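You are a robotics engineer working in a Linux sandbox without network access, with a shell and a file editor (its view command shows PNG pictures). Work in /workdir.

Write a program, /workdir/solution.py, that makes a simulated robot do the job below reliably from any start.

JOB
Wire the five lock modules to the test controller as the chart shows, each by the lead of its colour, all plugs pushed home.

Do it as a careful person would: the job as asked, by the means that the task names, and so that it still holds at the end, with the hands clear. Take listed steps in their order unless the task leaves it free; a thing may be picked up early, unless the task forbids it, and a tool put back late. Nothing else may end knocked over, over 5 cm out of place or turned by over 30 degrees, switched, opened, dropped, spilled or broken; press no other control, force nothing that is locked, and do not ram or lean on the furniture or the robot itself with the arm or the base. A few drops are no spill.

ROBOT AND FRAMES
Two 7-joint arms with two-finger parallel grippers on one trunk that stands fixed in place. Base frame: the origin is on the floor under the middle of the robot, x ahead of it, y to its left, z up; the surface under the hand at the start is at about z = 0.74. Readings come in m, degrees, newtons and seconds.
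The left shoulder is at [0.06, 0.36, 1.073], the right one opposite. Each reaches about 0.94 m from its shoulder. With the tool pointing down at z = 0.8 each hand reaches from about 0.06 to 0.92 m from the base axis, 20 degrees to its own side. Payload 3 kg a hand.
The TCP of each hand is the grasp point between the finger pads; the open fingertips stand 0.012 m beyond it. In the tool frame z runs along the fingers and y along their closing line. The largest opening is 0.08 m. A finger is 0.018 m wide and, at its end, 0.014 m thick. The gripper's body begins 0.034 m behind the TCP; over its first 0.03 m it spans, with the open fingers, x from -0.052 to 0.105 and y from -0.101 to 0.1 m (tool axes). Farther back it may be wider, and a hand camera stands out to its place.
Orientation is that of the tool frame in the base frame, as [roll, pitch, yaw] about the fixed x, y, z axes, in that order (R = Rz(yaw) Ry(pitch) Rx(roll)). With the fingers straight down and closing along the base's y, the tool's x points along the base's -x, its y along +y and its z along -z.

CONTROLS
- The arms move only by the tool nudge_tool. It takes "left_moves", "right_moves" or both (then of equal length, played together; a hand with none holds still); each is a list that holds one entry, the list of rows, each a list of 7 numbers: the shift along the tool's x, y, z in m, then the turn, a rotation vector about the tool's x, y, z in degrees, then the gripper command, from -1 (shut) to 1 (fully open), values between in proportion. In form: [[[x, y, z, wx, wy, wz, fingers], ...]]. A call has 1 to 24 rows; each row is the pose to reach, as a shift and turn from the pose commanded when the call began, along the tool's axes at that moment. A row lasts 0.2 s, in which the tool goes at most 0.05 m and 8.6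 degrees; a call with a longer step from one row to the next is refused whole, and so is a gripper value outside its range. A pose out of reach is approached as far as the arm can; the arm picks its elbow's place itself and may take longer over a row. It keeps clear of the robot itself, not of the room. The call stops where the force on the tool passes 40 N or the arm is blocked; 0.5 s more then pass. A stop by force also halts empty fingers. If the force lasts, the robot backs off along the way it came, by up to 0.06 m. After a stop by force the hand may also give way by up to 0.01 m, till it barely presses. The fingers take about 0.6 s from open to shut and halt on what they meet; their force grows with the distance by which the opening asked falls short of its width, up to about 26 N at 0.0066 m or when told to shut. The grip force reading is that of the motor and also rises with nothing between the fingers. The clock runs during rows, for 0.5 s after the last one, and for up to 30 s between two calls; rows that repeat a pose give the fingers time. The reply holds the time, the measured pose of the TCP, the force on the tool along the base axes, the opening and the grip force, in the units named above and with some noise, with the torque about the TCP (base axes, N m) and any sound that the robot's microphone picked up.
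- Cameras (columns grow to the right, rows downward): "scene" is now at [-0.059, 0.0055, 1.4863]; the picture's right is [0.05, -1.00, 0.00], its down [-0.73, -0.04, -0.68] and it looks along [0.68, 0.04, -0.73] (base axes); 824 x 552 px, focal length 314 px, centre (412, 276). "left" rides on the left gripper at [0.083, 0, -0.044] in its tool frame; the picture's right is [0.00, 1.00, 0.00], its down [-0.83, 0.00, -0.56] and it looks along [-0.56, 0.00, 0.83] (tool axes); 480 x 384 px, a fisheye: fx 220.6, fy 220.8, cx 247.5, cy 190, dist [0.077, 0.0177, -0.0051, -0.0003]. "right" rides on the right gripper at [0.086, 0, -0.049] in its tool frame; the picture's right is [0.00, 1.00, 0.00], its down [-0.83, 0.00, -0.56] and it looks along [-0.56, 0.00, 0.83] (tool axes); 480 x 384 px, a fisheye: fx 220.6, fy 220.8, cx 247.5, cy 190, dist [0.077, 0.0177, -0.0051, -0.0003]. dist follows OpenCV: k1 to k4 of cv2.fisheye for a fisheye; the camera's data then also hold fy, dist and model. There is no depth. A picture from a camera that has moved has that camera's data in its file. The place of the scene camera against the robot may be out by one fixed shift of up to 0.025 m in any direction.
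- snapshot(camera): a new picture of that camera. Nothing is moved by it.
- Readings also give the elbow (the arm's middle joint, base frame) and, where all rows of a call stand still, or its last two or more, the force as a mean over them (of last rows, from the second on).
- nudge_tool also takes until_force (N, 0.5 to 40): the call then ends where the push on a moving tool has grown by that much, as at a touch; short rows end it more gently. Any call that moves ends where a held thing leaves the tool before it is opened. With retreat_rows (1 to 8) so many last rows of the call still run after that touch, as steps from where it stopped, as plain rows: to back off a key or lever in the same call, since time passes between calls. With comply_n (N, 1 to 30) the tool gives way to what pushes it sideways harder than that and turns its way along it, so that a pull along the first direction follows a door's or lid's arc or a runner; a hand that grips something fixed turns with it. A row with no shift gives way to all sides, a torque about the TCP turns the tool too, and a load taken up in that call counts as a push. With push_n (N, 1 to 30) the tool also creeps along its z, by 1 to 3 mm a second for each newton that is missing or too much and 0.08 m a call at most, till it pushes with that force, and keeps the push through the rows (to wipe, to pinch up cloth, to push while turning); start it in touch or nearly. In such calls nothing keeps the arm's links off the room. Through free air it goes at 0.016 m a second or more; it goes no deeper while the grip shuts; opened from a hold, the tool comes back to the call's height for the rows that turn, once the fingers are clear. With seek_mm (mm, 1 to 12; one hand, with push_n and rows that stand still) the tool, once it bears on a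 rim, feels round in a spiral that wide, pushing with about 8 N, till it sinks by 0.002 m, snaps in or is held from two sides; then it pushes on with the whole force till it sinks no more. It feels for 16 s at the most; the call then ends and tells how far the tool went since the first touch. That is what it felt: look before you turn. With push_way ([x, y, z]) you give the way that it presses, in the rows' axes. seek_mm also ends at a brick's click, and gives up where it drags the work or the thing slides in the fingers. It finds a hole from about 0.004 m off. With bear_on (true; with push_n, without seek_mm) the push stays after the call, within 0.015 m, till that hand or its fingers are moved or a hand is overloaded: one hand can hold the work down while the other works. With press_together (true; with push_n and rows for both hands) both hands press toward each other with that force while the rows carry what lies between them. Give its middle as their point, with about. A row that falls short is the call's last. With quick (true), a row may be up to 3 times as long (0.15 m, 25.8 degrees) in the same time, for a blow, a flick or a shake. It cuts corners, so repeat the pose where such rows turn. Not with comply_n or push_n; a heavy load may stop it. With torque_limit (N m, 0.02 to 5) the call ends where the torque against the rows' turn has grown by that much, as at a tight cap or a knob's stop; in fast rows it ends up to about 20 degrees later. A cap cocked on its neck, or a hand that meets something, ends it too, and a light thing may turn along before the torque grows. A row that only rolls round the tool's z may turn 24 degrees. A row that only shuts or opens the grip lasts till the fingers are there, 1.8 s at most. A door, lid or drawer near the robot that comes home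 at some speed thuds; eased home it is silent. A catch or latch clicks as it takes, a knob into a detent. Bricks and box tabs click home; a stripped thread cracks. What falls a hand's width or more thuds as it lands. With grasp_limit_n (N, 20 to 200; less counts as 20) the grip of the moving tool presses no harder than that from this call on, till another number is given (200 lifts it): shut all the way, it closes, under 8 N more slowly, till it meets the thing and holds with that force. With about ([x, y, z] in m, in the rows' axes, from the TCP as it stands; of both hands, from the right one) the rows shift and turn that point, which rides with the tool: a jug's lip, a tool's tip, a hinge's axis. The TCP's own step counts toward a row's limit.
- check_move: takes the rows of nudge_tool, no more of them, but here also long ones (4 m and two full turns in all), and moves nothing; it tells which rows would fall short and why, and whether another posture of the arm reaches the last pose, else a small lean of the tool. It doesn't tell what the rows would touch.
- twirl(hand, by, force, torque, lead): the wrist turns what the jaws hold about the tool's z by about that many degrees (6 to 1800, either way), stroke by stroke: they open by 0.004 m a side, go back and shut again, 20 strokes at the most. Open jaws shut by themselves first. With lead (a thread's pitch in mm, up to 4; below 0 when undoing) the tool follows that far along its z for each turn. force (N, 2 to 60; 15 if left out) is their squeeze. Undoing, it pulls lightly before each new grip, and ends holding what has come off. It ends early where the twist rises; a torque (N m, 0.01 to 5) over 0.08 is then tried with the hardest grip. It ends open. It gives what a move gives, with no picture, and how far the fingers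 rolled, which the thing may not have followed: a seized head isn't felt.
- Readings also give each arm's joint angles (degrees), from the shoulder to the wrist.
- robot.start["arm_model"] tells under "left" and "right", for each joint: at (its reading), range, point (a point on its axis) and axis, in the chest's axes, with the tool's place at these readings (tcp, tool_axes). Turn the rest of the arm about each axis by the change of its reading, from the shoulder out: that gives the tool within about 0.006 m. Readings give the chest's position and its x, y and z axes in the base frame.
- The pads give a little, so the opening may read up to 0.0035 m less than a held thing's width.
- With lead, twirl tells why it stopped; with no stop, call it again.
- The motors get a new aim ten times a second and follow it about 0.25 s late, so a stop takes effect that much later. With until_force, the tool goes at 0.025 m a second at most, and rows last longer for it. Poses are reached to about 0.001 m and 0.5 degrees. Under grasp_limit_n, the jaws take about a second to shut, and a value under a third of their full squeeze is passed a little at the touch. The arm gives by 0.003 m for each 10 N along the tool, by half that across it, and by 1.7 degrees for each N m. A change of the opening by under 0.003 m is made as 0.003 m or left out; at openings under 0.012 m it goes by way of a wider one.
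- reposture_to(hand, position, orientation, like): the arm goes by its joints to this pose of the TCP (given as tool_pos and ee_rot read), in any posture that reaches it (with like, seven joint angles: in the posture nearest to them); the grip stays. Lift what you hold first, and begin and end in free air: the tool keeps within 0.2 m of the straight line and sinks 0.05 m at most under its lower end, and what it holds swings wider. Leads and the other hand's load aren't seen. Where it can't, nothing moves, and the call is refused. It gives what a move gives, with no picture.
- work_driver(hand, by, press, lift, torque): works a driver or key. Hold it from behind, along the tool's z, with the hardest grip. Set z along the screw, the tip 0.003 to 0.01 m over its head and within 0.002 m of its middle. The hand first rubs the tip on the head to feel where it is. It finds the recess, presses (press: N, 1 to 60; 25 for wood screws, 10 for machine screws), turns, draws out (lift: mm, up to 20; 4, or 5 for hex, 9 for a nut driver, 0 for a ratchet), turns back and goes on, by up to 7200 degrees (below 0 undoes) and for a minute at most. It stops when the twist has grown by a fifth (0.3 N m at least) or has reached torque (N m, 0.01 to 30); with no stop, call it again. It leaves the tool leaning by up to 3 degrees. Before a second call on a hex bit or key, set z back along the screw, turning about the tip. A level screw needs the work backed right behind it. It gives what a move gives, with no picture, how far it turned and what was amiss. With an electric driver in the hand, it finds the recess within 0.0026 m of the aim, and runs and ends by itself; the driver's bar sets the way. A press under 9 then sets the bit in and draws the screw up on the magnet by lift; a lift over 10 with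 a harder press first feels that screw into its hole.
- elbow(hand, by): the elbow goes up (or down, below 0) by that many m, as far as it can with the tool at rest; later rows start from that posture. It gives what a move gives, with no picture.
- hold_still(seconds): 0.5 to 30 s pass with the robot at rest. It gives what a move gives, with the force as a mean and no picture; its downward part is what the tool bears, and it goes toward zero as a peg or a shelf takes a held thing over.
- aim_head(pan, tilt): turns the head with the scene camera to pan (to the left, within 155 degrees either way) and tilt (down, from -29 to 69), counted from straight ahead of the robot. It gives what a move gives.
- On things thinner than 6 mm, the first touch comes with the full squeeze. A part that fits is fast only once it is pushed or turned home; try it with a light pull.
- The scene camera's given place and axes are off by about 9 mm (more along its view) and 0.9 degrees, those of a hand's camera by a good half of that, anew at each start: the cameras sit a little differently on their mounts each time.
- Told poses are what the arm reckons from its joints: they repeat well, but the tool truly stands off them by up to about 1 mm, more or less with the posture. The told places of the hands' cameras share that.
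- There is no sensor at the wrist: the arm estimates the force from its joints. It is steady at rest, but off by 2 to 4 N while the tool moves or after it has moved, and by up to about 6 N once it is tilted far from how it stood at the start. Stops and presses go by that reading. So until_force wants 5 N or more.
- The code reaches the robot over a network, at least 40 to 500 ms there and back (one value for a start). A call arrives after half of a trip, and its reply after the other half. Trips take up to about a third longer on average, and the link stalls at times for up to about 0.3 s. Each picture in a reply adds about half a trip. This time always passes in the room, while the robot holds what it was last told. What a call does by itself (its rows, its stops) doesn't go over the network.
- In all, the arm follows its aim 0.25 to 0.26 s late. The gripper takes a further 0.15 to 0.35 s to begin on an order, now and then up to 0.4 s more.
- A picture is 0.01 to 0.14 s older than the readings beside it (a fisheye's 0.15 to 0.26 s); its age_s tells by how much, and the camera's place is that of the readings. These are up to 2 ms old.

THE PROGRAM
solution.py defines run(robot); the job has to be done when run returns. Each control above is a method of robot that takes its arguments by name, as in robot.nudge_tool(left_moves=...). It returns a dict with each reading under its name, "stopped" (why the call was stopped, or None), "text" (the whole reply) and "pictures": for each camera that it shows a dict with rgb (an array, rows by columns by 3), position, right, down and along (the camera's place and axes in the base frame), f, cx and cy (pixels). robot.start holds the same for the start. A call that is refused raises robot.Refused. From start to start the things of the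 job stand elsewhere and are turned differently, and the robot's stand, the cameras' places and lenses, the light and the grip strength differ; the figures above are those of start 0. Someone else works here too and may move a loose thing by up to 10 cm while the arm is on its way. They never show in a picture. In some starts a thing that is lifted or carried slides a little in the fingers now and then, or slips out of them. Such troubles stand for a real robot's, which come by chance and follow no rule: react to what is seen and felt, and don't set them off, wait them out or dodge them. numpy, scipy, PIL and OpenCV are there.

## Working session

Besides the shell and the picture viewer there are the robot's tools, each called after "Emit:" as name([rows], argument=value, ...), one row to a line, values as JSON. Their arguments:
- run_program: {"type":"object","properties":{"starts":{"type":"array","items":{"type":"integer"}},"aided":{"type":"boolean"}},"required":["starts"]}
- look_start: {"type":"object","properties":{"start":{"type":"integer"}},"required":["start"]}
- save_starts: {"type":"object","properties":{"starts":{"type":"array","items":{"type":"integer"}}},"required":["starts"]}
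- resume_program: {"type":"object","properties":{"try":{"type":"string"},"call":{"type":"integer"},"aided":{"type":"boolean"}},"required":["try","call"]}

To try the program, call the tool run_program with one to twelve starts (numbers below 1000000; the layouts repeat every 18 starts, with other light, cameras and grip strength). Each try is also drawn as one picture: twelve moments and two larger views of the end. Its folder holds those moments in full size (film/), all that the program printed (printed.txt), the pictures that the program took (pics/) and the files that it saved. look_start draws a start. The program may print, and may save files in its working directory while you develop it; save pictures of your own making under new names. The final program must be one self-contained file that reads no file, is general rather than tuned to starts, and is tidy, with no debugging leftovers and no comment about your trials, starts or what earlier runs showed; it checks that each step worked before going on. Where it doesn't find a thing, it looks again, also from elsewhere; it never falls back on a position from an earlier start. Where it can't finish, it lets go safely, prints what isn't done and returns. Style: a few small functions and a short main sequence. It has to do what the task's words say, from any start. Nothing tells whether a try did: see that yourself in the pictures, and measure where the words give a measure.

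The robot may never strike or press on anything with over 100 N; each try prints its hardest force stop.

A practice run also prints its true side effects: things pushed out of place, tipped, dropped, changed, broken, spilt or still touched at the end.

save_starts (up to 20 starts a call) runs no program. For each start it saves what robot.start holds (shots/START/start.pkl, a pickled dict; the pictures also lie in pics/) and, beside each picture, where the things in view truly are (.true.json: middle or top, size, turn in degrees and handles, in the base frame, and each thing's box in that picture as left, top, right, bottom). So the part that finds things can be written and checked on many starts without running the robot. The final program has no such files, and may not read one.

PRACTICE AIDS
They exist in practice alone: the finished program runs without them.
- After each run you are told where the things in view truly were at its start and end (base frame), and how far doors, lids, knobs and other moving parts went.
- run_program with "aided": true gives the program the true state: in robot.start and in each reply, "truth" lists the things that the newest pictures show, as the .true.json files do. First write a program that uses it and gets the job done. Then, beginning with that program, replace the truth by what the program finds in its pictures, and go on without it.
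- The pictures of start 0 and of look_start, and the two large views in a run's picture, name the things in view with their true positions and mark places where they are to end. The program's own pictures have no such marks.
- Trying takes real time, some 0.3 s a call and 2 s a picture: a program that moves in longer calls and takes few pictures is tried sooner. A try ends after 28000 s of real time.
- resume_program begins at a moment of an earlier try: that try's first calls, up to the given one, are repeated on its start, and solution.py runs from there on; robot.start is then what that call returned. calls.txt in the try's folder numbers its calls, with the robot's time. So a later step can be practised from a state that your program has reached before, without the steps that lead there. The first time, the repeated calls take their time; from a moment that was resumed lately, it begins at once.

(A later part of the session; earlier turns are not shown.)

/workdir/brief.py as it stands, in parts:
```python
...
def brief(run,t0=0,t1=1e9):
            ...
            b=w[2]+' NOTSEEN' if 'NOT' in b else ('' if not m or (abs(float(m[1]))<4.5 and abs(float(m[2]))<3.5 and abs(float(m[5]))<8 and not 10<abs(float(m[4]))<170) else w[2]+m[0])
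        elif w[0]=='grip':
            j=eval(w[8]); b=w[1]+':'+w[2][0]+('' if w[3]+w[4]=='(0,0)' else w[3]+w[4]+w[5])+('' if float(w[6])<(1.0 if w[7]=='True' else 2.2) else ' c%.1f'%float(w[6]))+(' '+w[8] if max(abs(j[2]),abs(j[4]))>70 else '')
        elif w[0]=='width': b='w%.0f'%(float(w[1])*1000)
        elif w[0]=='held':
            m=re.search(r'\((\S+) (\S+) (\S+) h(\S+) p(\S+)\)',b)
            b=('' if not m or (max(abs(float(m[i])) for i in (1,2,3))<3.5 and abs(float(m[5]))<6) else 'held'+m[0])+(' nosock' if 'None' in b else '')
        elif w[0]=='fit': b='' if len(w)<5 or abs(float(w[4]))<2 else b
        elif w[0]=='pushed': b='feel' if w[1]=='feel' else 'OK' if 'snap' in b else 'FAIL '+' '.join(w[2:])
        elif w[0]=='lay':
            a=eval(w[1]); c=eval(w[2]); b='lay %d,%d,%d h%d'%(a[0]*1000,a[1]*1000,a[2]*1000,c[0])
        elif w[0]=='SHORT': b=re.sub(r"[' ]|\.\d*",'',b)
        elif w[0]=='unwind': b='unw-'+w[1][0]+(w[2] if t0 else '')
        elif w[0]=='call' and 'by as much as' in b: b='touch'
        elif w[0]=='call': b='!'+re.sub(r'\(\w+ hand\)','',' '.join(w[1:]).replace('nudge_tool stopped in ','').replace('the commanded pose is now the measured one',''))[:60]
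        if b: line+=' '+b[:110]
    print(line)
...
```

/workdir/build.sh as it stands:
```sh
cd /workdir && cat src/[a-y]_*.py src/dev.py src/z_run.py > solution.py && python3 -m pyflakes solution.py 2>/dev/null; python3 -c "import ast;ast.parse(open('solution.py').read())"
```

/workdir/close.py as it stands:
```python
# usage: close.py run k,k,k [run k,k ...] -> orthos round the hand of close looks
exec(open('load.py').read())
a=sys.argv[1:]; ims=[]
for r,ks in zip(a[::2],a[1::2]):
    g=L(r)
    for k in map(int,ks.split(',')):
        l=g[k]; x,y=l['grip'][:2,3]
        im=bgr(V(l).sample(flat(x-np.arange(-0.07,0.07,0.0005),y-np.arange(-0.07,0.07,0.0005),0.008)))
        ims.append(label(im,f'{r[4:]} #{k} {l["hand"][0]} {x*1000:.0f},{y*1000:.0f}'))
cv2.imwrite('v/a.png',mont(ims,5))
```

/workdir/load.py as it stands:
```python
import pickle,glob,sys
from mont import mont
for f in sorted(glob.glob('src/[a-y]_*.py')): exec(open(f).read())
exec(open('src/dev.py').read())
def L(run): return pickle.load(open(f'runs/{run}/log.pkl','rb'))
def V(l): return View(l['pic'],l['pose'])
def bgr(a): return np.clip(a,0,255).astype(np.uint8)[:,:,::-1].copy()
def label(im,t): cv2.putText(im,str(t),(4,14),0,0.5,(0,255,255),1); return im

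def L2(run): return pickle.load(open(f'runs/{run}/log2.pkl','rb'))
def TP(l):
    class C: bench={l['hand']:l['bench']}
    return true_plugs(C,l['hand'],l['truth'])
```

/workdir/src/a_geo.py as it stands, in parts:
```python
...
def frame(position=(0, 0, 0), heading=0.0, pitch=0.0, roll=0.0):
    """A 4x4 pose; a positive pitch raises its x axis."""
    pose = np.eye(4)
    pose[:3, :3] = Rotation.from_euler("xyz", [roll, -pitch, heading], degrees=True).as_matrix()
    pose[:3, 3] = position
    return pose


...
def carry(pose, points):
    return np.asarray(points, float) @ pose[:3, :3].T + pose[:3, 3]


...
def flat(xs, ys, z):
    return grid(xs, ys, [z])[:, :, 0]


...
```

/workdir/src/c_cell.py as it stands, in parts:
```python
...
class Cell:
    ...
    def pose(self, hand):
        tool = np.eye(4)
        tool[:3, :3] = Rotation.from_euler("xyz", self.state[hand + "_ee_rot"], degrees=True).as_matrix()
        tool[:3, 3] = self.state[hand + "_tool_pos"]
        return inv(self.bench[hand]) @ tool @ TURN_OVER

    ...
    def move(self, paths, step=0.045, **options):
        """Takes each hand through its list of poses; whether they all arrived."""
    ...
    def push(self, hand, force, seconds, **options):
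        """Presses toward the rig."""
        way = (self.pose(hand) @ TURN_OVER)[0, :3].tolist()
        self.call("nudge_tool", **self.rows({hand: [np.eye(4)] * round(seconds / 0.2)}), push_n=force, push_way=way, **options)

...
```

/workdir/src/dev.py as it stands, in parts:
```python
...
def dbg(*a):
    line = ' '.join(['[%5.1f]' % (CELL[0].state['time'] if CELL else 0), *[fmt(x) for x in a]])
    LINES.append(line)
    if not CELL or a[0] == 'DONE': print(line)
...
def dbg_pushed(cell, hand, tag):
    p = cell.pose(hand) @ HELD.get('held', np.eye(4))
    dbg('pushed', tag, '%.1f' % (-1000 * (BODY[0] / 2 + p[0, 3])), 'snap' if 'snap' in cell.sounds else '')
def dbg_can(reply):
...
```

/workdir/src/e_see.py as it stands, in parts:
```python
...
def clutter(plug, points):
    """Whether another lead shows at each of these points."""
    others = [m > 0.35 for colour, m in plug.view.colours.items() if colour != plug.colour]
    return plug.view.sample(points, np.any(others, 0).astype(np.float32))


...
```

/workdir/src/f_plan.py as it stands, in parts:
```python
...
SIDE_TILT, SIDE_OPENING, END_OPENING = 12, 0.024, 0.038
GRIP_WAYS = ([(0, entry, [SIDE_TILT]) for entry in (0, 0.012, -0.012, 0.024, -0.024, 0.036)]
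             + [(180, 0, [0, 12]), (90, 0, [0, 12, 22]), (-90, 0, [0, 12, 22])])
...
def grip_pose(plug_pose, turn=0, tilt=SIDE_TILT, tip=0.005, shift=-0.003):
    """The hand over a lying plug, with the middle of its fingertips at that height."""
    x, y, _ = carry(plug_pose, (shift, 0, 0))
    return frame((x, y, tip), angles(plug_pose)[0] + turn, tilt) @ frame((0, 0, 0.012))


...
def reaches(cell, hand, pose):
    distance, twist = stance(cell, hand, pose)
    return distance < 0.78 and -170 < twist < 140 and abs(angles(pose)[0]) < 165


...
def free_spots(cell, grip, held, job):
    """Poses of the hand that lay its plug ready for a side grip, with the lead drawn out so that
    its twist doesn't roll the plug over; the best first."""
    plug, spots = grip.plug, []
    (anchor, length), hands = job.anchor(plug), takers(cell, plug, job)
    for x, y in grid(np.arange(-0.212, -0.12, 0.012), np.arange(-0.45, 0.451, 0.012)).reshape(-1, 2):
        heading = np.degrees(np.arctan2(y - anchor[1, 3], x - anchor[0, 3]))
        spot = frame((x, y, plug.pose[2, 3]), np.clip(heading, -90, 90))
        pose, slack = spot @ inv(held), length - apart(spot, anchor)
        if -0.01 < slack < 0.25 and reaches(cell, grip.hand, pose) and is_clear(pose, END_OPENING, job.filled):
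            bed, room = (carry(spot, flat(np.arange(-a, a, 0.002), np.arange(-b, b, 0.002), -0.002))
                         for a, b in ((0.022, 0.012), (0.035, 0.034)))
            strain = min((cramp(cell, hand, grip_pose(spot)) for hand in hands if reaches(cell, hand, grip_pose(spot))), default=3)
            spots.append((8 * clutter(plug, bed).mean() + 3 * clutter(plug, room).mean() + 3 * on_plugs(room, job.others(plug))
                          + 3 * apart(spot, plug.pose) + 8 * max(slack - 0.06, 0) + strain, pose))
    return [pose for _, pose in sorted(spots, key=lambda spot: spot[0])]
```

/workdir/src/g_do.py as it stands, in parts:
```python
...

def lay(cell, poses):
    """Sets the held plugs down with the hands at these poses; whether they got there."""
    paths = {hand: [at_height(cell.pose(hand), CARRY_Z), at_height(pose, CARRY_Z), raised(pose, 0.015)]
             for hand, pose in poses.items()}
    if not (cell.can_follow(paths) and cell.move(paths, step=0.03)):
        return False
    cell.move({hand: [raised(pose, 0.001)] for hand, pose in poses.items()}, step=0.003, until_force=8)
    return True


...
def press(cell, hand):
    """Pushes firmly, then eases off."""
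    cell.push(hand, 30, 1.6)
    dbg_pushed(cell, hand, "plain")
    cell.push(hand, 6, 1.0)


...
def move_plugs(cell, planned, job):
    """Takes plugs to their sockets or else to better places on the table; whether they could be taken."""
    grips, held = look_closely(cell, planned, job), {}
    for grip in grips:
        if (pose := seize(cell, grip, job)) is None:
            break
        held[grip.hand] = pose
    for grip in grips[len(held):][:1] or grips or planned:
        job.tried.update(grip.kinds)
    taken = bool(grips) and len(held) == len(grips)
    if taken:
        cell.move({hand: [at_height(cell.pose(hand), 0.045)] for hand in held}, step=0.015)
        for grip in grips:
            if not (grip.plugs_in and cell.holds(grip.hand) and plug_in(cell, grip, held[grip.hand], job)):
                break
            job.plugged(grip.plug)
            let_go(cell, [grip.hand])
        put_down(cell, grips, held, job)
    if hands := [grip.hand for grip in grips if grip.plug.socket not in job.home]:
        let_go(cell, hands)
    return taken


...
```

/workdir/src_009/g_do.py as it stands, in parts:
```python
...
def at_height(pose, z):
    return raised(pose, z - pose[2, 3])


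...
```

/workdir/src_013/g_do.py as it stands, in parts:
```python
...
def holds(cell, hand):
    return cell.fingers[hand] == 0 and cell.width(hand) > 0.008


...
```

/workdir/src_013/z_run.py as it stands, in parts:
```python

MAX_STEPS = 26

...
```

View /workdir/v/a.png

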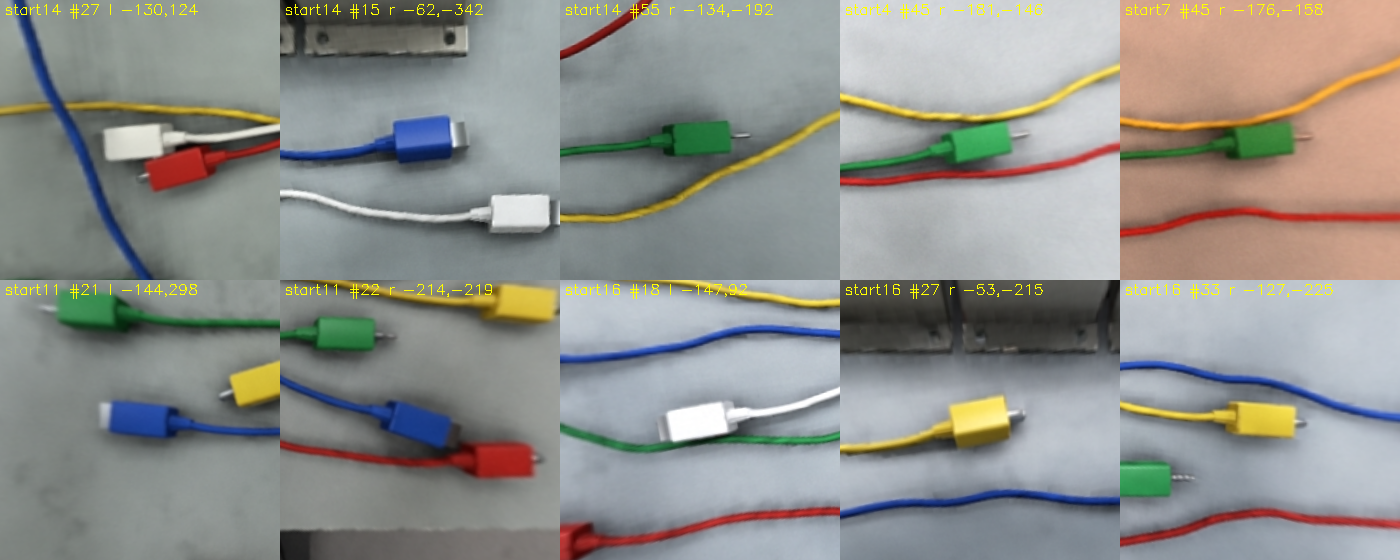

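```bash
cd /workdir && python3 - <<'E'
s=open('src/f_plan.py').read()
s=s.replace('[(0, entry, [SIDE_TILT]) for entry','[(0, entry, [SIDE_TILT, 19]) for entry')
s=s.replace('+ 8 * max(slack - 0.06, 0) + strain, pose))','+ 8 * max(slack - 0.06, 0) + 3 * strain, pose))')
s=s.replace('if reaches(cell, hand, grip_pose(spot))), default=3)','if reaches(cell, hand, grip_pose(spot))), default=1)')
open('src/f_plan.py','w').write(s)
s=open('src/g_do.py').read()
s=s.replace('''def lay(cell, poses):''','''def lift(cell, grips):
    """Lifts the held plugs; one with another lead across its pin is first drawn out from under that."""
    paths = {}
    for grip in grips:
        here, plug = cell.pose(grip.hand), grip.plug
        pin = carry(plug.pose, flat(np.arange(0.004, 0.04, 0.002), np.arange(-0.01, 0.0101, 0.002), 0))
        if clutter(plug, pin).mean() > 0.04:
            dbg("backout", plug.socket)
            here = frame((0, 0, 0.003) - 0.03 * plug.pose[:3, 0]) @ here
        paths[grip.hand] = [here, at_height(here, 0.045)]
    cell.move(paths, step=0.012)


def lay(cell, poses):''')
s=s.replace('''        cell.move({hand: [at_height(cell.pose(hand), 0.045)] for hand in held}, step=0.015)
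''','''        lift(cell, grips)
''')
s=s.replace('''    """Pushes firmly, then eases off."""
    cell.push(hand, 30, 1.6)
    dbg_pushed(cell, hand, "plain")
''','''    """Pushes firmly, feels round if the plug doesn't snap in, then eases off."""
    cell.push(hand, 30, 1.6)
    dbg_pushed(cell, hand, "plain")
    if "snap" not in cell.sounds and cell.holds(hand):
        cell.push(hand, 30, 0.4, seek_mm=2)
        dbg_pushed(cell, hand, "more")
''')
open('src/g_do.py','w').write(s)
s=open('src/dev.py').read()
s=s.replace("""'snap' if 'snap' in cell.sounds else '')""","""'snap' if 'snap' in cell.sounds else 'F%s' % np.round(cell.state[hand + '_force']))""")
open('src/dev.py','w').write(s)
s=open('brief.py').read()
s=s.replace("b='feel' if w[1]=='feel' else 'OK' if 'snap' in b","b='feel' if w[1]=='feel' else ('moreOK' if w[1]=='more' else 'OK') if 'snap' in b")
s=s.replace("elif w[0]=='unwind'","elif w[0]=='backout': b='bo'\n        elif w[0]=='unwind'")
open('brief.py','w').write(s)
E
sed -i 's/MAX_STEPS = 26/MAX_STEPS = 30/' src/z_run.py; sh build.sh; cat t13.py; python3 t13.py 014_start1 014_start14 2>&1 | cut -c1-200 | tail -40
```

```text
# dry run of the planner on the first survey of runs
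exec(open('load.py').read())
for run in sys.argv[1:]:
    g=L(run); k=[i for i,l in enumerate(g) if l['tag']=='survey'][0]
    class C:
        bench={l['hand']:l['bench'] for l in g[k:k+2]}; fingers={}
        def travel(p,windup=0): pass
        def heard(s): return False
        def look(h): v=V(g[k+(h=='right')]); v.k=0; return v
    def dbg_survey(*a): pass
    job=Progress(); t0=time.time(); survey(C,job)
    print(run,'%.1fs'%(time.time()-t0),{p.socket:(round(p.pose[0,3]*1000),round(p.pose[1,3]*1000)) for p in job.loose})
    out=[]; t1=t2=0
    while job.loose and len(out)<18:
        t0=time.time(); G=next_grips(C,job); t1=max(t1,time.time()-t0)
        if not G: out.append('NONE'); break
        out.append('+'.join('%s(%s%s%s %.1f)'%(gr.plug.socket,gr.hand[0],'' if gr.kinds[2][1:]==(0,0) else '%d,%d'%(gr.turn,gr.kinds[2][2]*1000),'' if gr.plugs_in else ' R t%.0f'%angles(gr.pose)[1],gr.cost) for gr in G))
        for gr in G:
            p=gr.plug; job.tried.update(gr.kinds)
            if gr.plugs_in and reaches(C,gr.hand,at_socket(p.socket)): job.plugged(p)
            else:
                held=inv(gr.pose)@p.pose; t0=time.time(); s=free_spots(C,gr,held,job)[0]@held; t2=max(t2,time.time()-t0)
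                out[-1]+='->%d,%d,%d'%(s[0,3]*1000,s[1,3]*1000,angles(s)[0]); job.loose=job.others(p)+[p._replace(pose=s)]; job.laid(p)
    print('  ',*out,'%.1f %.1f'%(t1,t2))
014_start1 1.4s {'FINGER': (-142, 135), 'J2': (-138, -387), 'J1': (-219, 143), 'MOTOR': (-189, -379), 'KEYPAD': (-60, 162), 'J4': (-57, -360), 'J5': (-154, 233), 'DOOR': (-165, -288), 'J3': (-84, 266)
   J4(r90,0 R t12 1.5)->-212,-269,-89 KEYPAD(l-90,0 R t-0 1.7)->-199,198,88 KEYPAD(l 0.6)+J4(r 0.8) POWER(r180,0 R t12 1.4)->-212,-245,-89 J3(l-90,0 R t-0 1.5)->-199,222,88 POWER(r 0.8)+J3(l 0.6) FING
014_start14 1.4s {'FINGER': (-129, 125), 'J2': (-99, -394), 'J1': (-142, 102), 'MOTOR': (-193, -402), 'KEYPAD': (-75, 168), 'J4': (-61, -354), 'J5': (-217, 293), 'DOOR': (-165, -223), 'J3': (-120, 285
   KEYPAD(l-90,0 R t-0 1.5)->-175,162,89 J4(r90,0 R t-0 1.5)->-139,-317,-85 KEYPAD(l 0.8)+J4(r 0.4) J2(r180,0 R t-0 1.2)->-127,-389,-89 FINGER(l0,12 1.3)+J2(r 0.4) POWER(r0,24 1.1)+J3(l 0.0) J1(l180,0
```

Emit:
run_program(starts=[0,2,3,5,6,14], aided=true)

```text
start 0: the program ran to its end; ended at 333 s after 215 calls; force stops 0; side effects: none; picture: runs/015_start0/film.png
truly, at the start (base frame, m): white lead middle [0.595, -0.122, 0.742]; white plug middle [0.611, 0.138, 0.746], turned -4.0 degrees; white plug middle [0.576, -0.382, 0.746], turned 176.0 degrees; red lead middle [0.502, -0.064, 0.742]; red plug middle [0.498, 0.197, 0.746], turned 1.0 degrees; red plug middle [0.502, -0.324, 0.746], turned -179.0 degrees; blue lead middle [0.667, -0.12, 0.742]; blue plug middle [0.688, 0.14, 0.746], turned -5.0 degrees; blue plug middle [0.642, -0.379, 0.746], turned 175.0 degrees; green lead middle [0.578, -0.026, 0.742]; green plug middle [0.584, 0.237, 0.746], turned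 -2.0 degrees; green plug middle [0.569, -0.289, 0.746], turned 178.0 degrees; yellow lead middle [0.646, 0.066, 0.742]; yellow plug middle [0.646, 0.326, 0.746], turned 0.0 degrees; yellow plug middle [0.643, -0.195, 0.746], turned 180.0 degrees; wiring chart middle [0.939, -0.122, 0.923], turned -87.0 degrees
truly, at the end (base frame, m): white lead middle [0.625, 0.085, 0.754]; white plug middle [0.73, 0.236, 0.776], turned -90.0 degrees; white plug middle [0.73, 0.03, 0.776], turned -90.0 degrees; red lead middle [0.604, -0.05, 0.756]; red plug middle [0.731, 0.072, 0.776], turned -90.0 degrees; red plug middle [0.731, -0.17, 0.775], turned -90.0 degrees; blue lead middle [0.601, 0.042, 0.753]; blue plug middle [0.73, 0.146, 0.776], turned -90.0 degrees; blue plug middle [0.73, -0.054, 0.775], turned -91.0 degrees; green lead middle [0.597, -0.175, 0.754]; green plug middle [0.733, -0.096, 0.776], turned -90.0 degrees; green plug middle [0.733, -0.253, 0.776], turned -90.0 degrees; yellow lead middle [0.62, -0.175, 0.754]; yellow plug middle [0.731, -0.012, 0.776], turned -90.0 degrees; yellow plug middle [0.731, -0.336, 0.776], turned -90.0 degrees; wiring chart middle [0.939, -0.122, 0.923], turned -87.0 degrees
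[332.1] DONE 10 []

start 2: the program ran to its end; ended at 345 s after 225 calls; force stops 0; side effects: none; picture: runs/015_start2/film.png
truly, at the start (base frame, m): white lead middle [0.562, -0.204, 0.742]; white plug middle [0.548, 0.056, 0.746], turned 3.0 degrees; white plug middle [0.574, -0.465, 0.746], turned -177.0 degrees; red lead middle [0.472, -0.04, 0.742]; red plug middle [0.433, 0.213, 0.746], turned 22.0 degrees; red plug middle [0.466, -0.299, 0.746], turned 178.0 degrees; blue lead middle [0.643, -0.092, 0.742]; blue plug middle [0.646, 0.168, 0.746], turned -1.0 degrees; blue plug middle [0.638, -0.352, 0.746], turned 179.0 degrees; green lead middle [0.506, 0.046, 0.742]; green plug middle [0.482, 0.308, 0.746], turned 5.0 degrees; green plug middle [0.527, -0.217, 0.746], turned -175.0 degrees; yellow lead middle [0.575, -0.023, 0.742]; yellow plug middle [0.545, 0.236, 0.746], turned 6.0 degrees; yellow plug middle [0.602, -0.282, 0.746], turned -174.0 degrees
truly, at the end (base frame, m): white lead middle [0.579, 0.029, 0.756]; white plug middle [0.68, 0.186, 0.776], turned -89.0 degrees; white plug middle [0.68, -0.02, 0.776], turned -90.0 degrees; red lead middle [0.554, -0.101, 0.757]; red plug middle [0.681, 0.022, 0.776], turned -90.0 degrees; red plug middle [0.681, -0.22, 0.776], turned -90.0 degrees; blue lead middle [0.562, -0.033, 0.752]; blue plug middle [0.68, 0.096, 0.776], turned -90.0 degrees; blue plug middle [0.68, -0.104, 0.776], turned -90.0 degrees; green lead middle [0.554, -0.202, 0.754]; green plug middle [0.683, -0.146, 0.776], turned -90.0 degrees; green plug middle [0.683, -0.303, 0.776], turned -90.0 degrees; yellow lead middle [0.57, -0.221, 0.754]; yellow plug middle [0.681, -0.062, 0.776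], turned -90.0 degrees; yellow plug middle [0.681, -0.386, 0.776], turned -90.0 degrees; wiring chart middle [0.908, -0.211, 0.923], turned -91.0 degrees
[344.5] DONE 10 []

start 3: the program ran to its end; ended at 458 s after 271 calls; force stops 0; side effects: none; picture: runs/015_start3/film.png
truly, at the start (base frame, m): white lead middle [0.462, -0.034, 0.743]; white plug middle [0.473, 0.226, 0.746], turned -3.0 degrees; white plug middle [0.445, -0.293, 0.746], turned 178.0 degrees; red lead middle [0.421, 0.08, 0.742]; red plug middle [0.463, 0.334, 0.746], turned -1.0 degrees; red plug middle [0.375, -0.174, 0.746], turned 170.0 degrees; blue lead middle [0.535, 0.007, 0.742]; blue plug middle [0.548, 0.267, 0.746], turned -3.0 degrees; blue plug middle [0.519, -0.253, 0.746], turned 177.0 degrees; green lead middle [0.419, -0.021, 0.743]; green plug middle [0.433, 0.242, 0.746], turned -3.0 degrees; green plug middle [0.402, -0.282, 0.746], turned -179.0 degrees; yellow lead middle [0.449, 0.042, 0.743]; yellow plug middle [0.507, 0.294, 0.746], turned -10.0 degrees; yellow plug middle [0.436, -0.214, 0.746], turned -170.0 degrees; wiring chart middle [0.82, -0.045, 0.923], turned -85.0 degrees
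truly, at the end (base frame, m): white lead middle [0.488, 0.176, 0.755]; white plug middle [0.58, 0.336, 0.776], turned -90.0 degrees; white plug middle [0.58, 0.13, 0.776], turned -90.0 degrees; red lead middle [0.465, 0.076, 0.755]; red plug middle [0.581, 0.172, 0.776], turned -90.0 degrees; red plug middle [0.581, -0.07, 0.776], turned -90.0 degrees; blue lead middle [0.452, 0.135, 0.755]; blue plug middle [0.58, 0.246, 0.776], turned -90.0 degrees; blue plug middle [0.58, 0.046, 0.776], turned -90.0 degrees; green lead middle [0.453, -0.049, 0.753]; green plug middle [0.583, 0.004, 0.776], turned -90.0 degrees; green plug middle [0.583, -0.153, 0.776], turned -90.0 degrees; yellow lead middle [0.507, -0.037, 0.757]; yellow plug middle [0.581, 0.088, 0.776], turned -90.0 degrees; yellow plug middle [0.58, -0.236, 0.776], turned -91.0 degrees; wiring chart middle [0.82, -0.045, 0.923], turned -85.0 degrees
[456.3] DONE 10 []

start 5: the program ran to its end; ended at 508 s after 263 calls; force stops 0; side effects: none; picture: runs/015_start5/film.png
truly, at the start (base frame, m): white lead middle [0.6, -0.159, 0.743]; white plug middle [0.574, 0.1, 0.746], turned 5.0 degrees; white plug middle [0.621, -0.418, 0.746], turned -175.0 degrees; red lead middle [0.489, -0.125, 0.742]; red plug middle [0.477, 0.131, 0.746], turned 9.0 degrees; red plug middle [0.487, -0.383, 0.746], turned 179.0 degrees; blue lead middle [0.659, -0.072, 0.742]; blue plug middle [0.657, 0.188, 0.746], turned 0.0 degrees; blue plug middle [0.656, -0.333, 0.746], turned 180.0 degrees; green lead middle [0.475, -0.028, 0.743]; green plug middle [0.506, 0.23, 0.746], turned -5.0 degrees; green plug middle [0.464, -0.287, 0.746], turned -180.0 degrees; yellow lead middle [0.571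, -0.042, 0.742]; yellow plug middle [0.619, 0.214, 0.746], turned -8.0 degrees; yellow plug middle [0.518, -0.297, 0.746], turned 169.0 degrees; wiring chart middle [0.876, -0.075, 0.923], turned -88.0 degrees
truly, at the end (base frame, m): white lead middle [0.592, 0.072, 0.756]; white plug middle [0.68, 0.236, 0.776], turned -90.0 degrees; white plug middle [0.68, 0.03, 0.776], turned -89.0 degrees; red lead middle [0.554, -0.052, 0.756]; red plug middle [0.681, 0.072, 0.776], turned -90.0 degrees; red plug middle [0.681, -0.17, 0.776], turned -90.0 degrees; blue lead middle [0.597, 0.0, 0.758]; blue plug middle [0.68, 0.145, 0.776], turned -88.0 degrees; blue plug middle [0.68, -0.055, 0.776], turned -88.0 degrees; green lead middle [0.55, -0.155, 0.754]; green plug middle [0.683, -0.096, 0.776], turned -90.0 degrees; green plug middle [0.683, -0.253, 0.776], turned -90.0 degrees; yellow lead middle [0.577, -0.163, 0.752]; yellow plug middle [0.681, -0.012, 0.776], turned -90.0 degrees; yellow plug middle [0.681, -0.336, 0.776], turned -90.0 degrees; wiring chart middle [0.876, -0.075, 0.923], turned -88.0 degrees
[506.0] DONE 10 []

start 6: the program ran to its end; ended at 338 s after 215 calls; force stops 0; side effects: none; picture: runs/015_start6/film.png
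truly, at the start (base frame, m): white lead middle [0.606, -0.144, 0.742]; white plug middle [0.621, 0.117, 0.746], turned -8.0 degrees; white plug middle [0.585, -0.403, 0.746], turned 176.0 degrees; red lead middle [0.52, 0.013, 0.742]; red plug middle [0.512, 0.274, 0.746], turned 2.0 degrees; red plug middle [0.525, -0.248, 0.746], turned -178.0 degrees; blue lead middle [0.669, -0.126, 0.742]; blue plug middle [0.676, 0.134, 0.746], turned -2.0 degrees; blue plug middle [0.657, -0.386, 0.746], turned 178.0 degrees; green lead middle [0.576, 0.075, 0.742]; green plug middle [0.561, 0.338, 0.746], turned 3.0 degrees; green plug middle [0.58, -0.188, 0.746], turned -178.0 degrees; yellow lead middle [0.634, -0.055, 0.742]; yellow plug middle [0.628, 0.205, 0.746], turned 8.0 degrees; yellow plug middle [0.627, -0.316, 0.746], turned 180.0 degrees
truly, at the end (base frame, m): white lead middle [0.623, 0.086, 0.754]; white plug middle [0.73, 0.235, 0.776], turned -89.0 degrees; white plug middle [0.73, 0.03, 0.776], turned -89.0 degrees; red lead middle [0.604, -0.053, 0.757]; red plug middle [0.731, 0.072, 0.776], turned -90.0 degrees; red plug middle [0.731, -0.17, 0.776], turned -90.0 degrees; blue lead middle [0.601, 0.044, 0.753]; blue plug middle [0.73, 0.146, 0.776], turned -91.0 degrees; blue plug middle [0.73, -0.054, 0.776], turned -90.0 degrees; green lead middle [0.607, -0.135, 0.755]; green plug middle [0.733, -0.096, 0.776], turned -90.0 degrees; green plug middle [0.733, -0.253, 0.776], turned -90.0 degrees; yellow lead middle [0.62, -0.17, 0.754]; yellow plug middle [0.731, -0.012, 0.776], turned -90.0 degrees; yellow plug middle [0.731, -0.336, 0.776], turned -90.0 degrees; wiring chart middle [0.981, 0.013, 0.923], turned -80.0 degrees
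[337.2] DONE 10 []

start 14: the program ran to its end; ended at 392 s after 252 calls; force stops 0; side effects: none; picture: runs/015_start14/film.png
truly, at the start (base frame, m): white lead middle [0.484, -0.146, 0.743]; white plug middle [0.464, 0.112, 0.746], turned 5.0 degrees; white plug middle [0.496, -0.403, 0.746], turned -180.0 degrees; red lead middle [0.435, -0.159, 0.745]; red plug middle [0.451, 0.09, 0.746], turned 16.0 degrees; red plug middle [0.4, -0.414, 0.746], turned 180.0 degrees; blue lead middle [0.528, -0.105, 0.742]; blue plug middle [0.52, 0.156, 0.746], turned 2.0 degrees; blue plug middle [0.533, -0.365, 0.746], turned -178.0 degrees; green lead middle [0.403, 0.022, 0.742]; green plug middle [0.375, 0.282, 0.746], turned 6.0 degrees; green plug middle [0.429, -0.237, 0.746], turned -179.0 degrees; yellow lead middle [0.477, 0.012, 0.744]; yellow plug middle [0.474, 0.273, 0.746], turned 0.0 degrees; yellow plug middle [0.456, -0.246, 0.746], turned 168.0 degrees; wiring chart middle [0.855, 0.021, 0.923], turned -98.0 degrees
truly, at the end (base frame, m): white lead middle [0.505, 0.069, 0.765]; white plug middle [0.58, 0.235, 0.776], turned -89.0 degrees; white plug middle [0.58, 0.03, 0.776], turned -90.0 degrees; red lead middle [0.486, -0.064, 0.755]; red plug middle [0.581, 0.072, 0.775], turned -90.0 degrees; red plug middle [0.581, -0.17, 0.776], turned -90.0 degrees; blue lead middle [0.491, 0.013, 0.767]; blue plug middle [0.58, 0.146, 0.776], turned -90.0 degrees; blue plug middle [0.58, -0.054, 0.776], turned -90.0 degrees; green lead middle [0.446, -0.178, 0.755]; green plug middle [0.583, -0.096, 0.776], turned -90.0 degrees; green plug middle [0.583, -0.253, 0.776], turned -90.0 degrees; yellow lead middle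 [0.509, -0.138, 0.76]; yellow plug middle [0.581, -0.012, 0.776], turned -91.0 degrees; yellow plug middle [0.581, -0.336, 0.776], turned -90.0 degrees; wiring chart middle [0.855, 0.021, 0.923], turned -98.0 degrees
[391.4] DONE 10 []
```

```bash
cd /workdir && python3 brief.py 015_start0 015_start2 015_start3 015_start5 015_start6 015_start14
```

```text
015_start0
 21 #10 J4:r(180,0)t12 w15 lay -128,-306,8 h-90
 45 #13 KEYPAD:l(-90,0)t12 w27 lay -199,197,8 h90
 67 #16 KEYPAD:l w15 J4:r w15 OK OK
116 #22 POWER:r(90,0)t-0 c2.5 w27 lay -127,-186,7 h-89
136 #25 POWER:r(0,0.036)t12 w15 J3:l(0,0.036)t12 w15 bo bo OK OK
188 #31 FINGER:l(0,0.012)t12 w15 J2:r w15 OK OK
237 #37 DOOR:r w15 J5:l w15 OK OK
285 #43 MOTOR:r w15 J1:l w15 OK OK
332 #49 DONE 10 []
015_start2
 21 #10 J4:r(90,0)t12 w27 bo lay -164,-281,6 h-89
 43 #13 KEYPAD:l(-90,0)t12 w27 lay -188,245,8 h90
 64 #16 KEYPAD:l w15 J4:r w15 OK OK
111 #22 POWER:r(90,0)t-0 w27 lay -164,-233,6 h-90
132 #25 POWER:r w15 J3:l w15 OK OK
179 #31 FINGER!BAD FINGER(-10.3 -3.1 1.5 h14 p-0) FINGER:l(180,0)t-0 touch down[1,0,7]
198 #35 FINGER!BAD FINGER:l(0,-0.012)t12 w15 J2:r w15 bo FAIL 8.2 F[-29. 2. 5.] moreOK OK
251 #41 DOOR:r(0,-0.024)t12 w15 J5:l w15 bo OK OK
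299 #47 MOTOR:r w15 J1:l w15 OK OK
344 #53 DONE 10 []
015_start3
 unw-r
 28 #10 KEYPAD:l(-90,0)t12 w27 lay -199,102,6 h90
 51 #13 KEYPAD:r w15 bo lay -200,102,7 h89
 76 #16 J4:r(90,0)t-0 w27 lay -211,-317,6 h-89
 96 #19 KEYPAD:l(180,0)t-0 w15 lay -199,102,7 h88
118 #22 KEYPAD:r w15 bo lay -199,102,7 h88
142 #25 J3:l(-90,0)t-0 c2.5 w27 bo lay -175,210,6 h89
165 #28 J3(0.8 0.4 -1.4 h1 p-9) POWER:r w15 J3:l(0,0.036)t12 w15 bo bo OK held(1.1 -0.4 -0.9 h-0 p-9) OK
219 #34 FINGER:l w15 J2:r w15 OK OK
269 #40 MOTOR:r [126,38,-82,155,62,41,90] w15 J1:l w15 OK OK unw-r
330 #46 DOOR:r w15 J5:l w15 OK OK unw-l unw-r
392 #52 KEYPAD:l c1.2 w15 J4:r [-50,-11,79,165,24,22,118] w15 OK OK unw-l unw-r
456 #58 DONE 10 []
015_start5
 26 #10 KEYPAD:l(-90,0)t12 w27 lay -128,198,6 h90
 50 #13 FINGER!BAD J4:r(90,0)t12 w27 lay -128,-306,8 h-90
 76 #16 KEYPAD:l w15 J4:r w15 OK OK
137 #22 J2!BAD FINGER:l(180,0)t-0 w15 bo lay -128,449,7 h73
174 #25 J2:l(90,0)t-0 down[0,1,3] w27 lay -152,-77,7 h-89
200 #28 J3:l(-90,0)t-0 w27 lay -128,222,6 h84
225 #31 FINGER:l w15 J2:r w15 OK OK
287 #37 J3(-13.6 -0.8 2.4 h10 p-0) POWER:r w15 J3:l w15 bo OK held(-14.3 -0.6 0.6 h-0 p-0) fit z6.4 p-7 tipz 3.3 SHORT(left,[-7,-0,-1],[-0,-0,0],[54,49,-22,100,14,19,28]) SHORT(left,[7,1,1],[0,0,-0],[55,48,-22,102,14,17,28]) lay -128,90,9 h90
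349 #43 J3:r w15 OK
386 #47 DOOR:r w15 J5:l w15 OK OK
446 #53 MOTOR:r w15 J1:l w15 OK OK
506 #59 DONE 10 []
015_start6
 21 #10 J4:r(90,0)t-0 w27 lay -200,-354,8 h-90
 41 #13 KEYPAD:l(-90,0)t-0 w27 lay -174,139,9 h87
 61 #16 KEYPAD:r w15 lay -187,150,6 h88
 84 #19 KEYPAD:l w14 J4:r w15 OK OK
136 #25 FINGER!BAD POWER:r w15 J3:l w15 OK OK
185 #31 FINGER:l(0,0.036)t12 w14 J2:r w15 OK OK
236 #37 DOOR:r(0,0.024)t12 w14 J5:l w14 OK OK
287 #43 MOTOR:r w15 J1:l w15 OK OK
337 #49 DONE 10 []
015_start14
 unw-l unw-r
 28 #10 KEYPAD(1.4 3.5 -0.1 h0 p-0) KEYPAD:l(-90,0)t-0 w27 lay -176,162,7 h90
 47 #13 J4:r(90,0)t-0 w27 bo lay -139,-318,6 h-85
 66 #16 KEYPAD:l [118,42,-78,150,63,44,90] w15 J4:r w15 OK OK unw-l
124 #22 J2:r(180,0)t-0 w15 lay -127,-390,7 h-90
146 #25 FINGER:l(0,0.012)t12 c1.3 w15 J2:r w15 bo OK OK
195 #31 POWER:r(0,0.024)t12 c1.0 w15 J3:l w15 OK OK
242 #37 MOTOR:r w15 J1:l w15 !172 row 1 : the held thing left the tool;  [] lay -128,-402,7 h-89 unw-l unw-r
283 #41 MOTOR:r w15 J1:l(0,-0.012)t12 c1.1 w15 OK OK
331 #47 DOOR:r [108,37,-77,150,59,40,80] w15 J5:l w15 OK OK unw-l unw-r
391 #53 DONE 10 []
```

View /workdir/runs/015_start14/film.png

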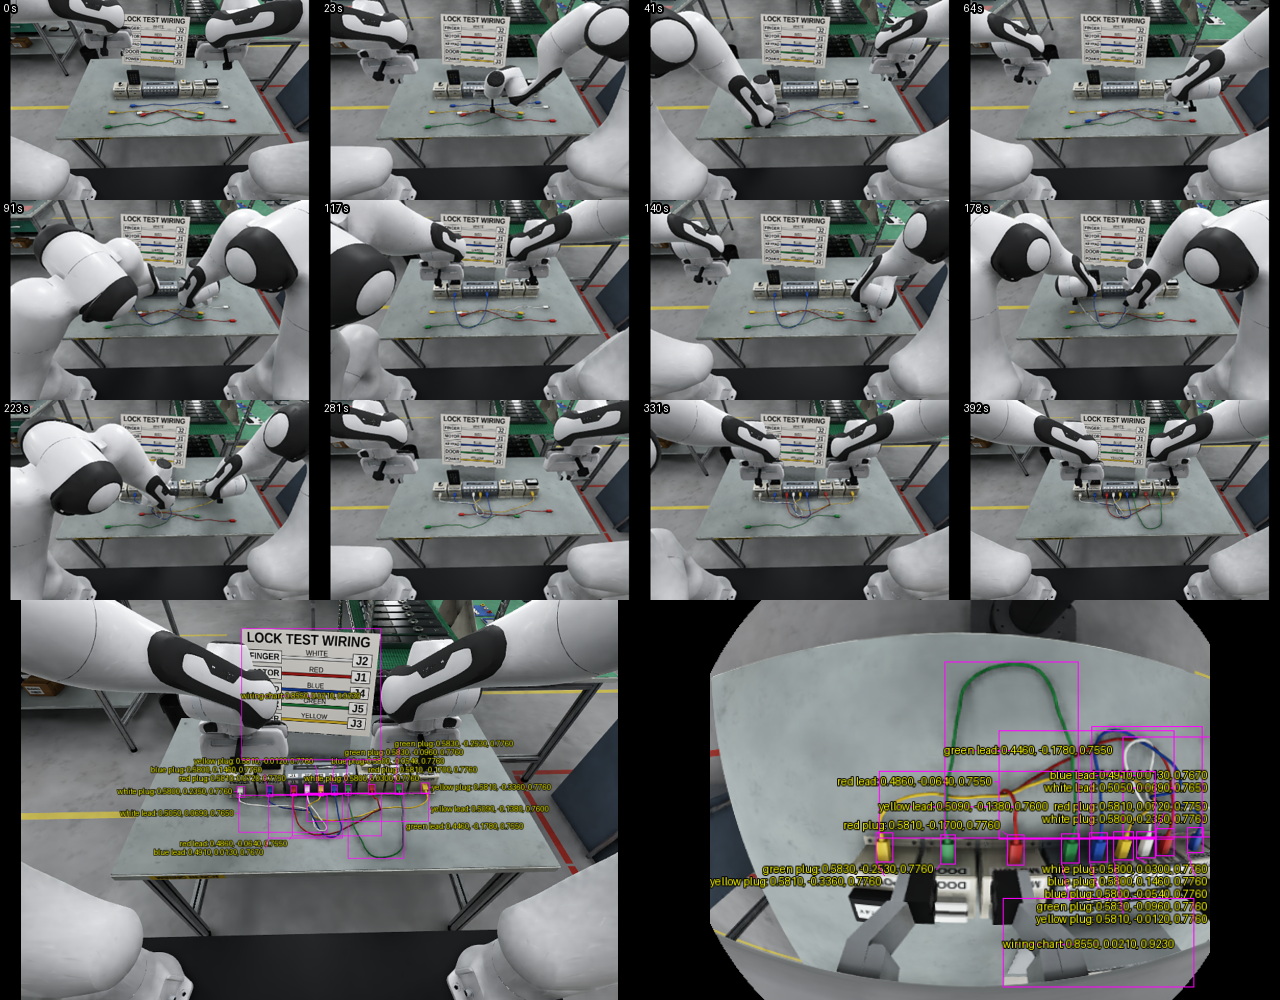

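```bash
cd /workdir && grep -h "BAD" runs/015_start{2,5,6}/log.txt | grep -o "survey #[0-9]*\|[A-Z0-9]*:[^ ]*BAD([^)]*)" | tr '\n' ' '; echo; awk -F'[][]' '$2>55 && $2<95' runs/015_start6/log.txt | cut -c1-260; python3 close.py 015_start2 33,37 015_start5 24,27,39,40,45 015_start6 18 015_start3 15,21
```

```text
survey #31 FINGER:-145,108,101/0.9!BAD(-10.7 -0.6 1.5 h8 p-0) survey #35 FINGER:-145,108,101/0.8!BAD(-10.7 -0.4 1.5 h7 p-0) survey #13 FINGER:-259,-280,-90/0.8!BAD(-140.4 -173.6 0.2 h-5 p-0) survey #22 J2:-259,6,90/0.9!BAD(-91.7 148.8 2.2 h-6 p-2) survey #25 FINGER:-121,117,101/0.8!BAD(-12.2 -3.4 0.6 h19 p-0) 
[ 56.1] lay [-0.1745,0.139,0.0091] [87.6,-0.,-0.2]
[ 61.2] survey #16  FINGER:-121,129,83/1.1 J2:-159,-391,-93/1.1 J1:-229,285,92/1.1 MOTOR:-219,-235,-88/1.1 KEYPAD:-177,141,113/1.1 J4:-199,-360,-97/1.0 J5:-181,347,93/0.9 DOOR:-165,-174,-88/0.9 J3:-115,218,98/1.0 POWER:-117,-304,-90/0.9 in 0 min 0.00
[ 68.0] close #18 KEYPAD 1.23 (3.0 -0.2 -3.1 h-0 p-3)
[ 68.0] grip KEYPAD right (0, 0) t12 1.515 False [22,47,26,90,-20,48,-59]
[ 72.1] down [0.3173,0.0581,-0.1705]
[ 73.3] width 0.015
[ 78.8] lay [-0.1878,0.1509,0.0068] [88.6,0.1,0.1]
[ 84.5] survey #19  FINGER:-123,129,82/1.1 J2:-159,-391,-93/1.2 J1:-231,285,92/1.1 MOTOR:-217,-235,-88/1.1 KEYPAD:-186,150,93/1.1 J4:-199,-363,-103/1.0 J5:-181,347,93/0.9 DOOR:-165,-174,-89/0.9 J3:-115,216,98/1.1 POWER:-117,-304,-90/0.9 in 0 min 0.00
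[ 90.2] close #21 KEYPAD 1.21 (-0.5 0.8 0.6 h-0 p-0)
[ 90.2] close #22 J4 1.13 (-0.3 0.4 -0.1 h1 p-0)
[ 90.2] grip KEYPAD left (0, 0) t12 0.6978 True [34,22,-10,127,0,33,119]
```

View /workdir/v/a.png

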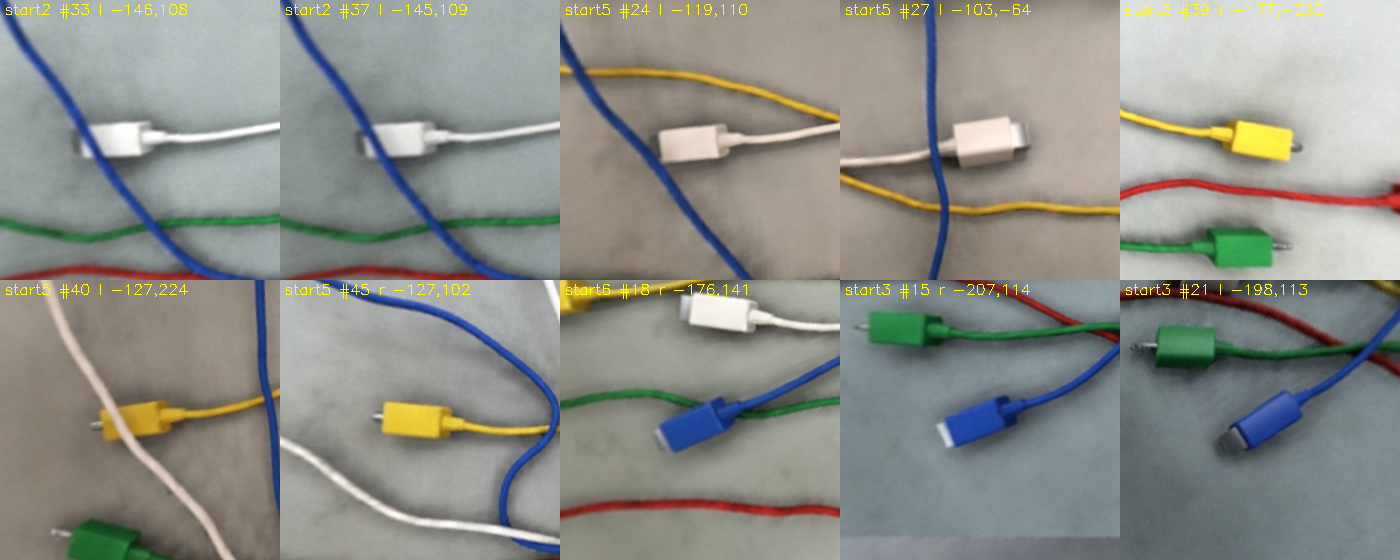

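```bash
cd /workdir && cat orth.py && python3 orth.py 015_start5 13 015_start5 22 015_start6 25; grep "survey #\(13\|22\)" runs/015_start5/log.txt
```

```text
# usage: orth.py run k [run k ...]  -> merged survey orthos in v/a.png
exec(open('load.py').read())
a=sys.argv[1:]; ims=[]; cache={}
for r,k in zip(a[::2],a[1::2]):
    g=cache.setdefault(r,None) or L(r); cache[r]=g; k=int(k)
    if k<0: k=[i for i,l in enumerate(g) if l['tag']=='survey' and l['hand']=='left'][k]
    xs=np.arange(0.03,-0.30,-0.0012)
    im=np.hstack([bgr(V(g[k]).sample(flat(xs,np.arange(0.40,-0.02,-0.0012),0.006))),bgr(V(g[k+1]).sample(flat(xs,np.arange(-0.02,-0.46,-0.0012),0.006)))])
    ims.append(label(im,f'{r} #{k} t={g[k]["time"]:.0f}'))
cv2.imwrite('v/a.png',mont(ims,2 if len(ims)>1 else 1))
[ 50.1] survey #13  FINGER:-259,-280,-90/0.8!BAD(-140.4 -173.6 0.2 h-5 p-0) J2:-73,-406,-83/1.0 J1:-216,144,98/1.0 MOTOR:-207,-370,-91/0.9 KEYPAD:-126,200,94/1.1 J4:-39,-310,-86/0.9 J5:-187,239,84/0.9 DOOR:-229,-273,-90/1.0 J3:-76,225,82/1.0 POWER:-175,-285,-101/1.0 in 0 min 0.00
[137.1] survey #22  FINGER:-118,110,98/0.9 J2:-259,6,90/0.9!BAD(-91.7 148.8 2.2 h-6 p-2) J1:-216,144,99/1.0 MOTOR:-205,-370,-91/0.9 J5:-187,240,84/0.9 DOOR:-229,-273,-89/1.0 J3:-76,225,82/1.0 POWER:-175,-285,-101/0.9 in 2 min 1.08
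```

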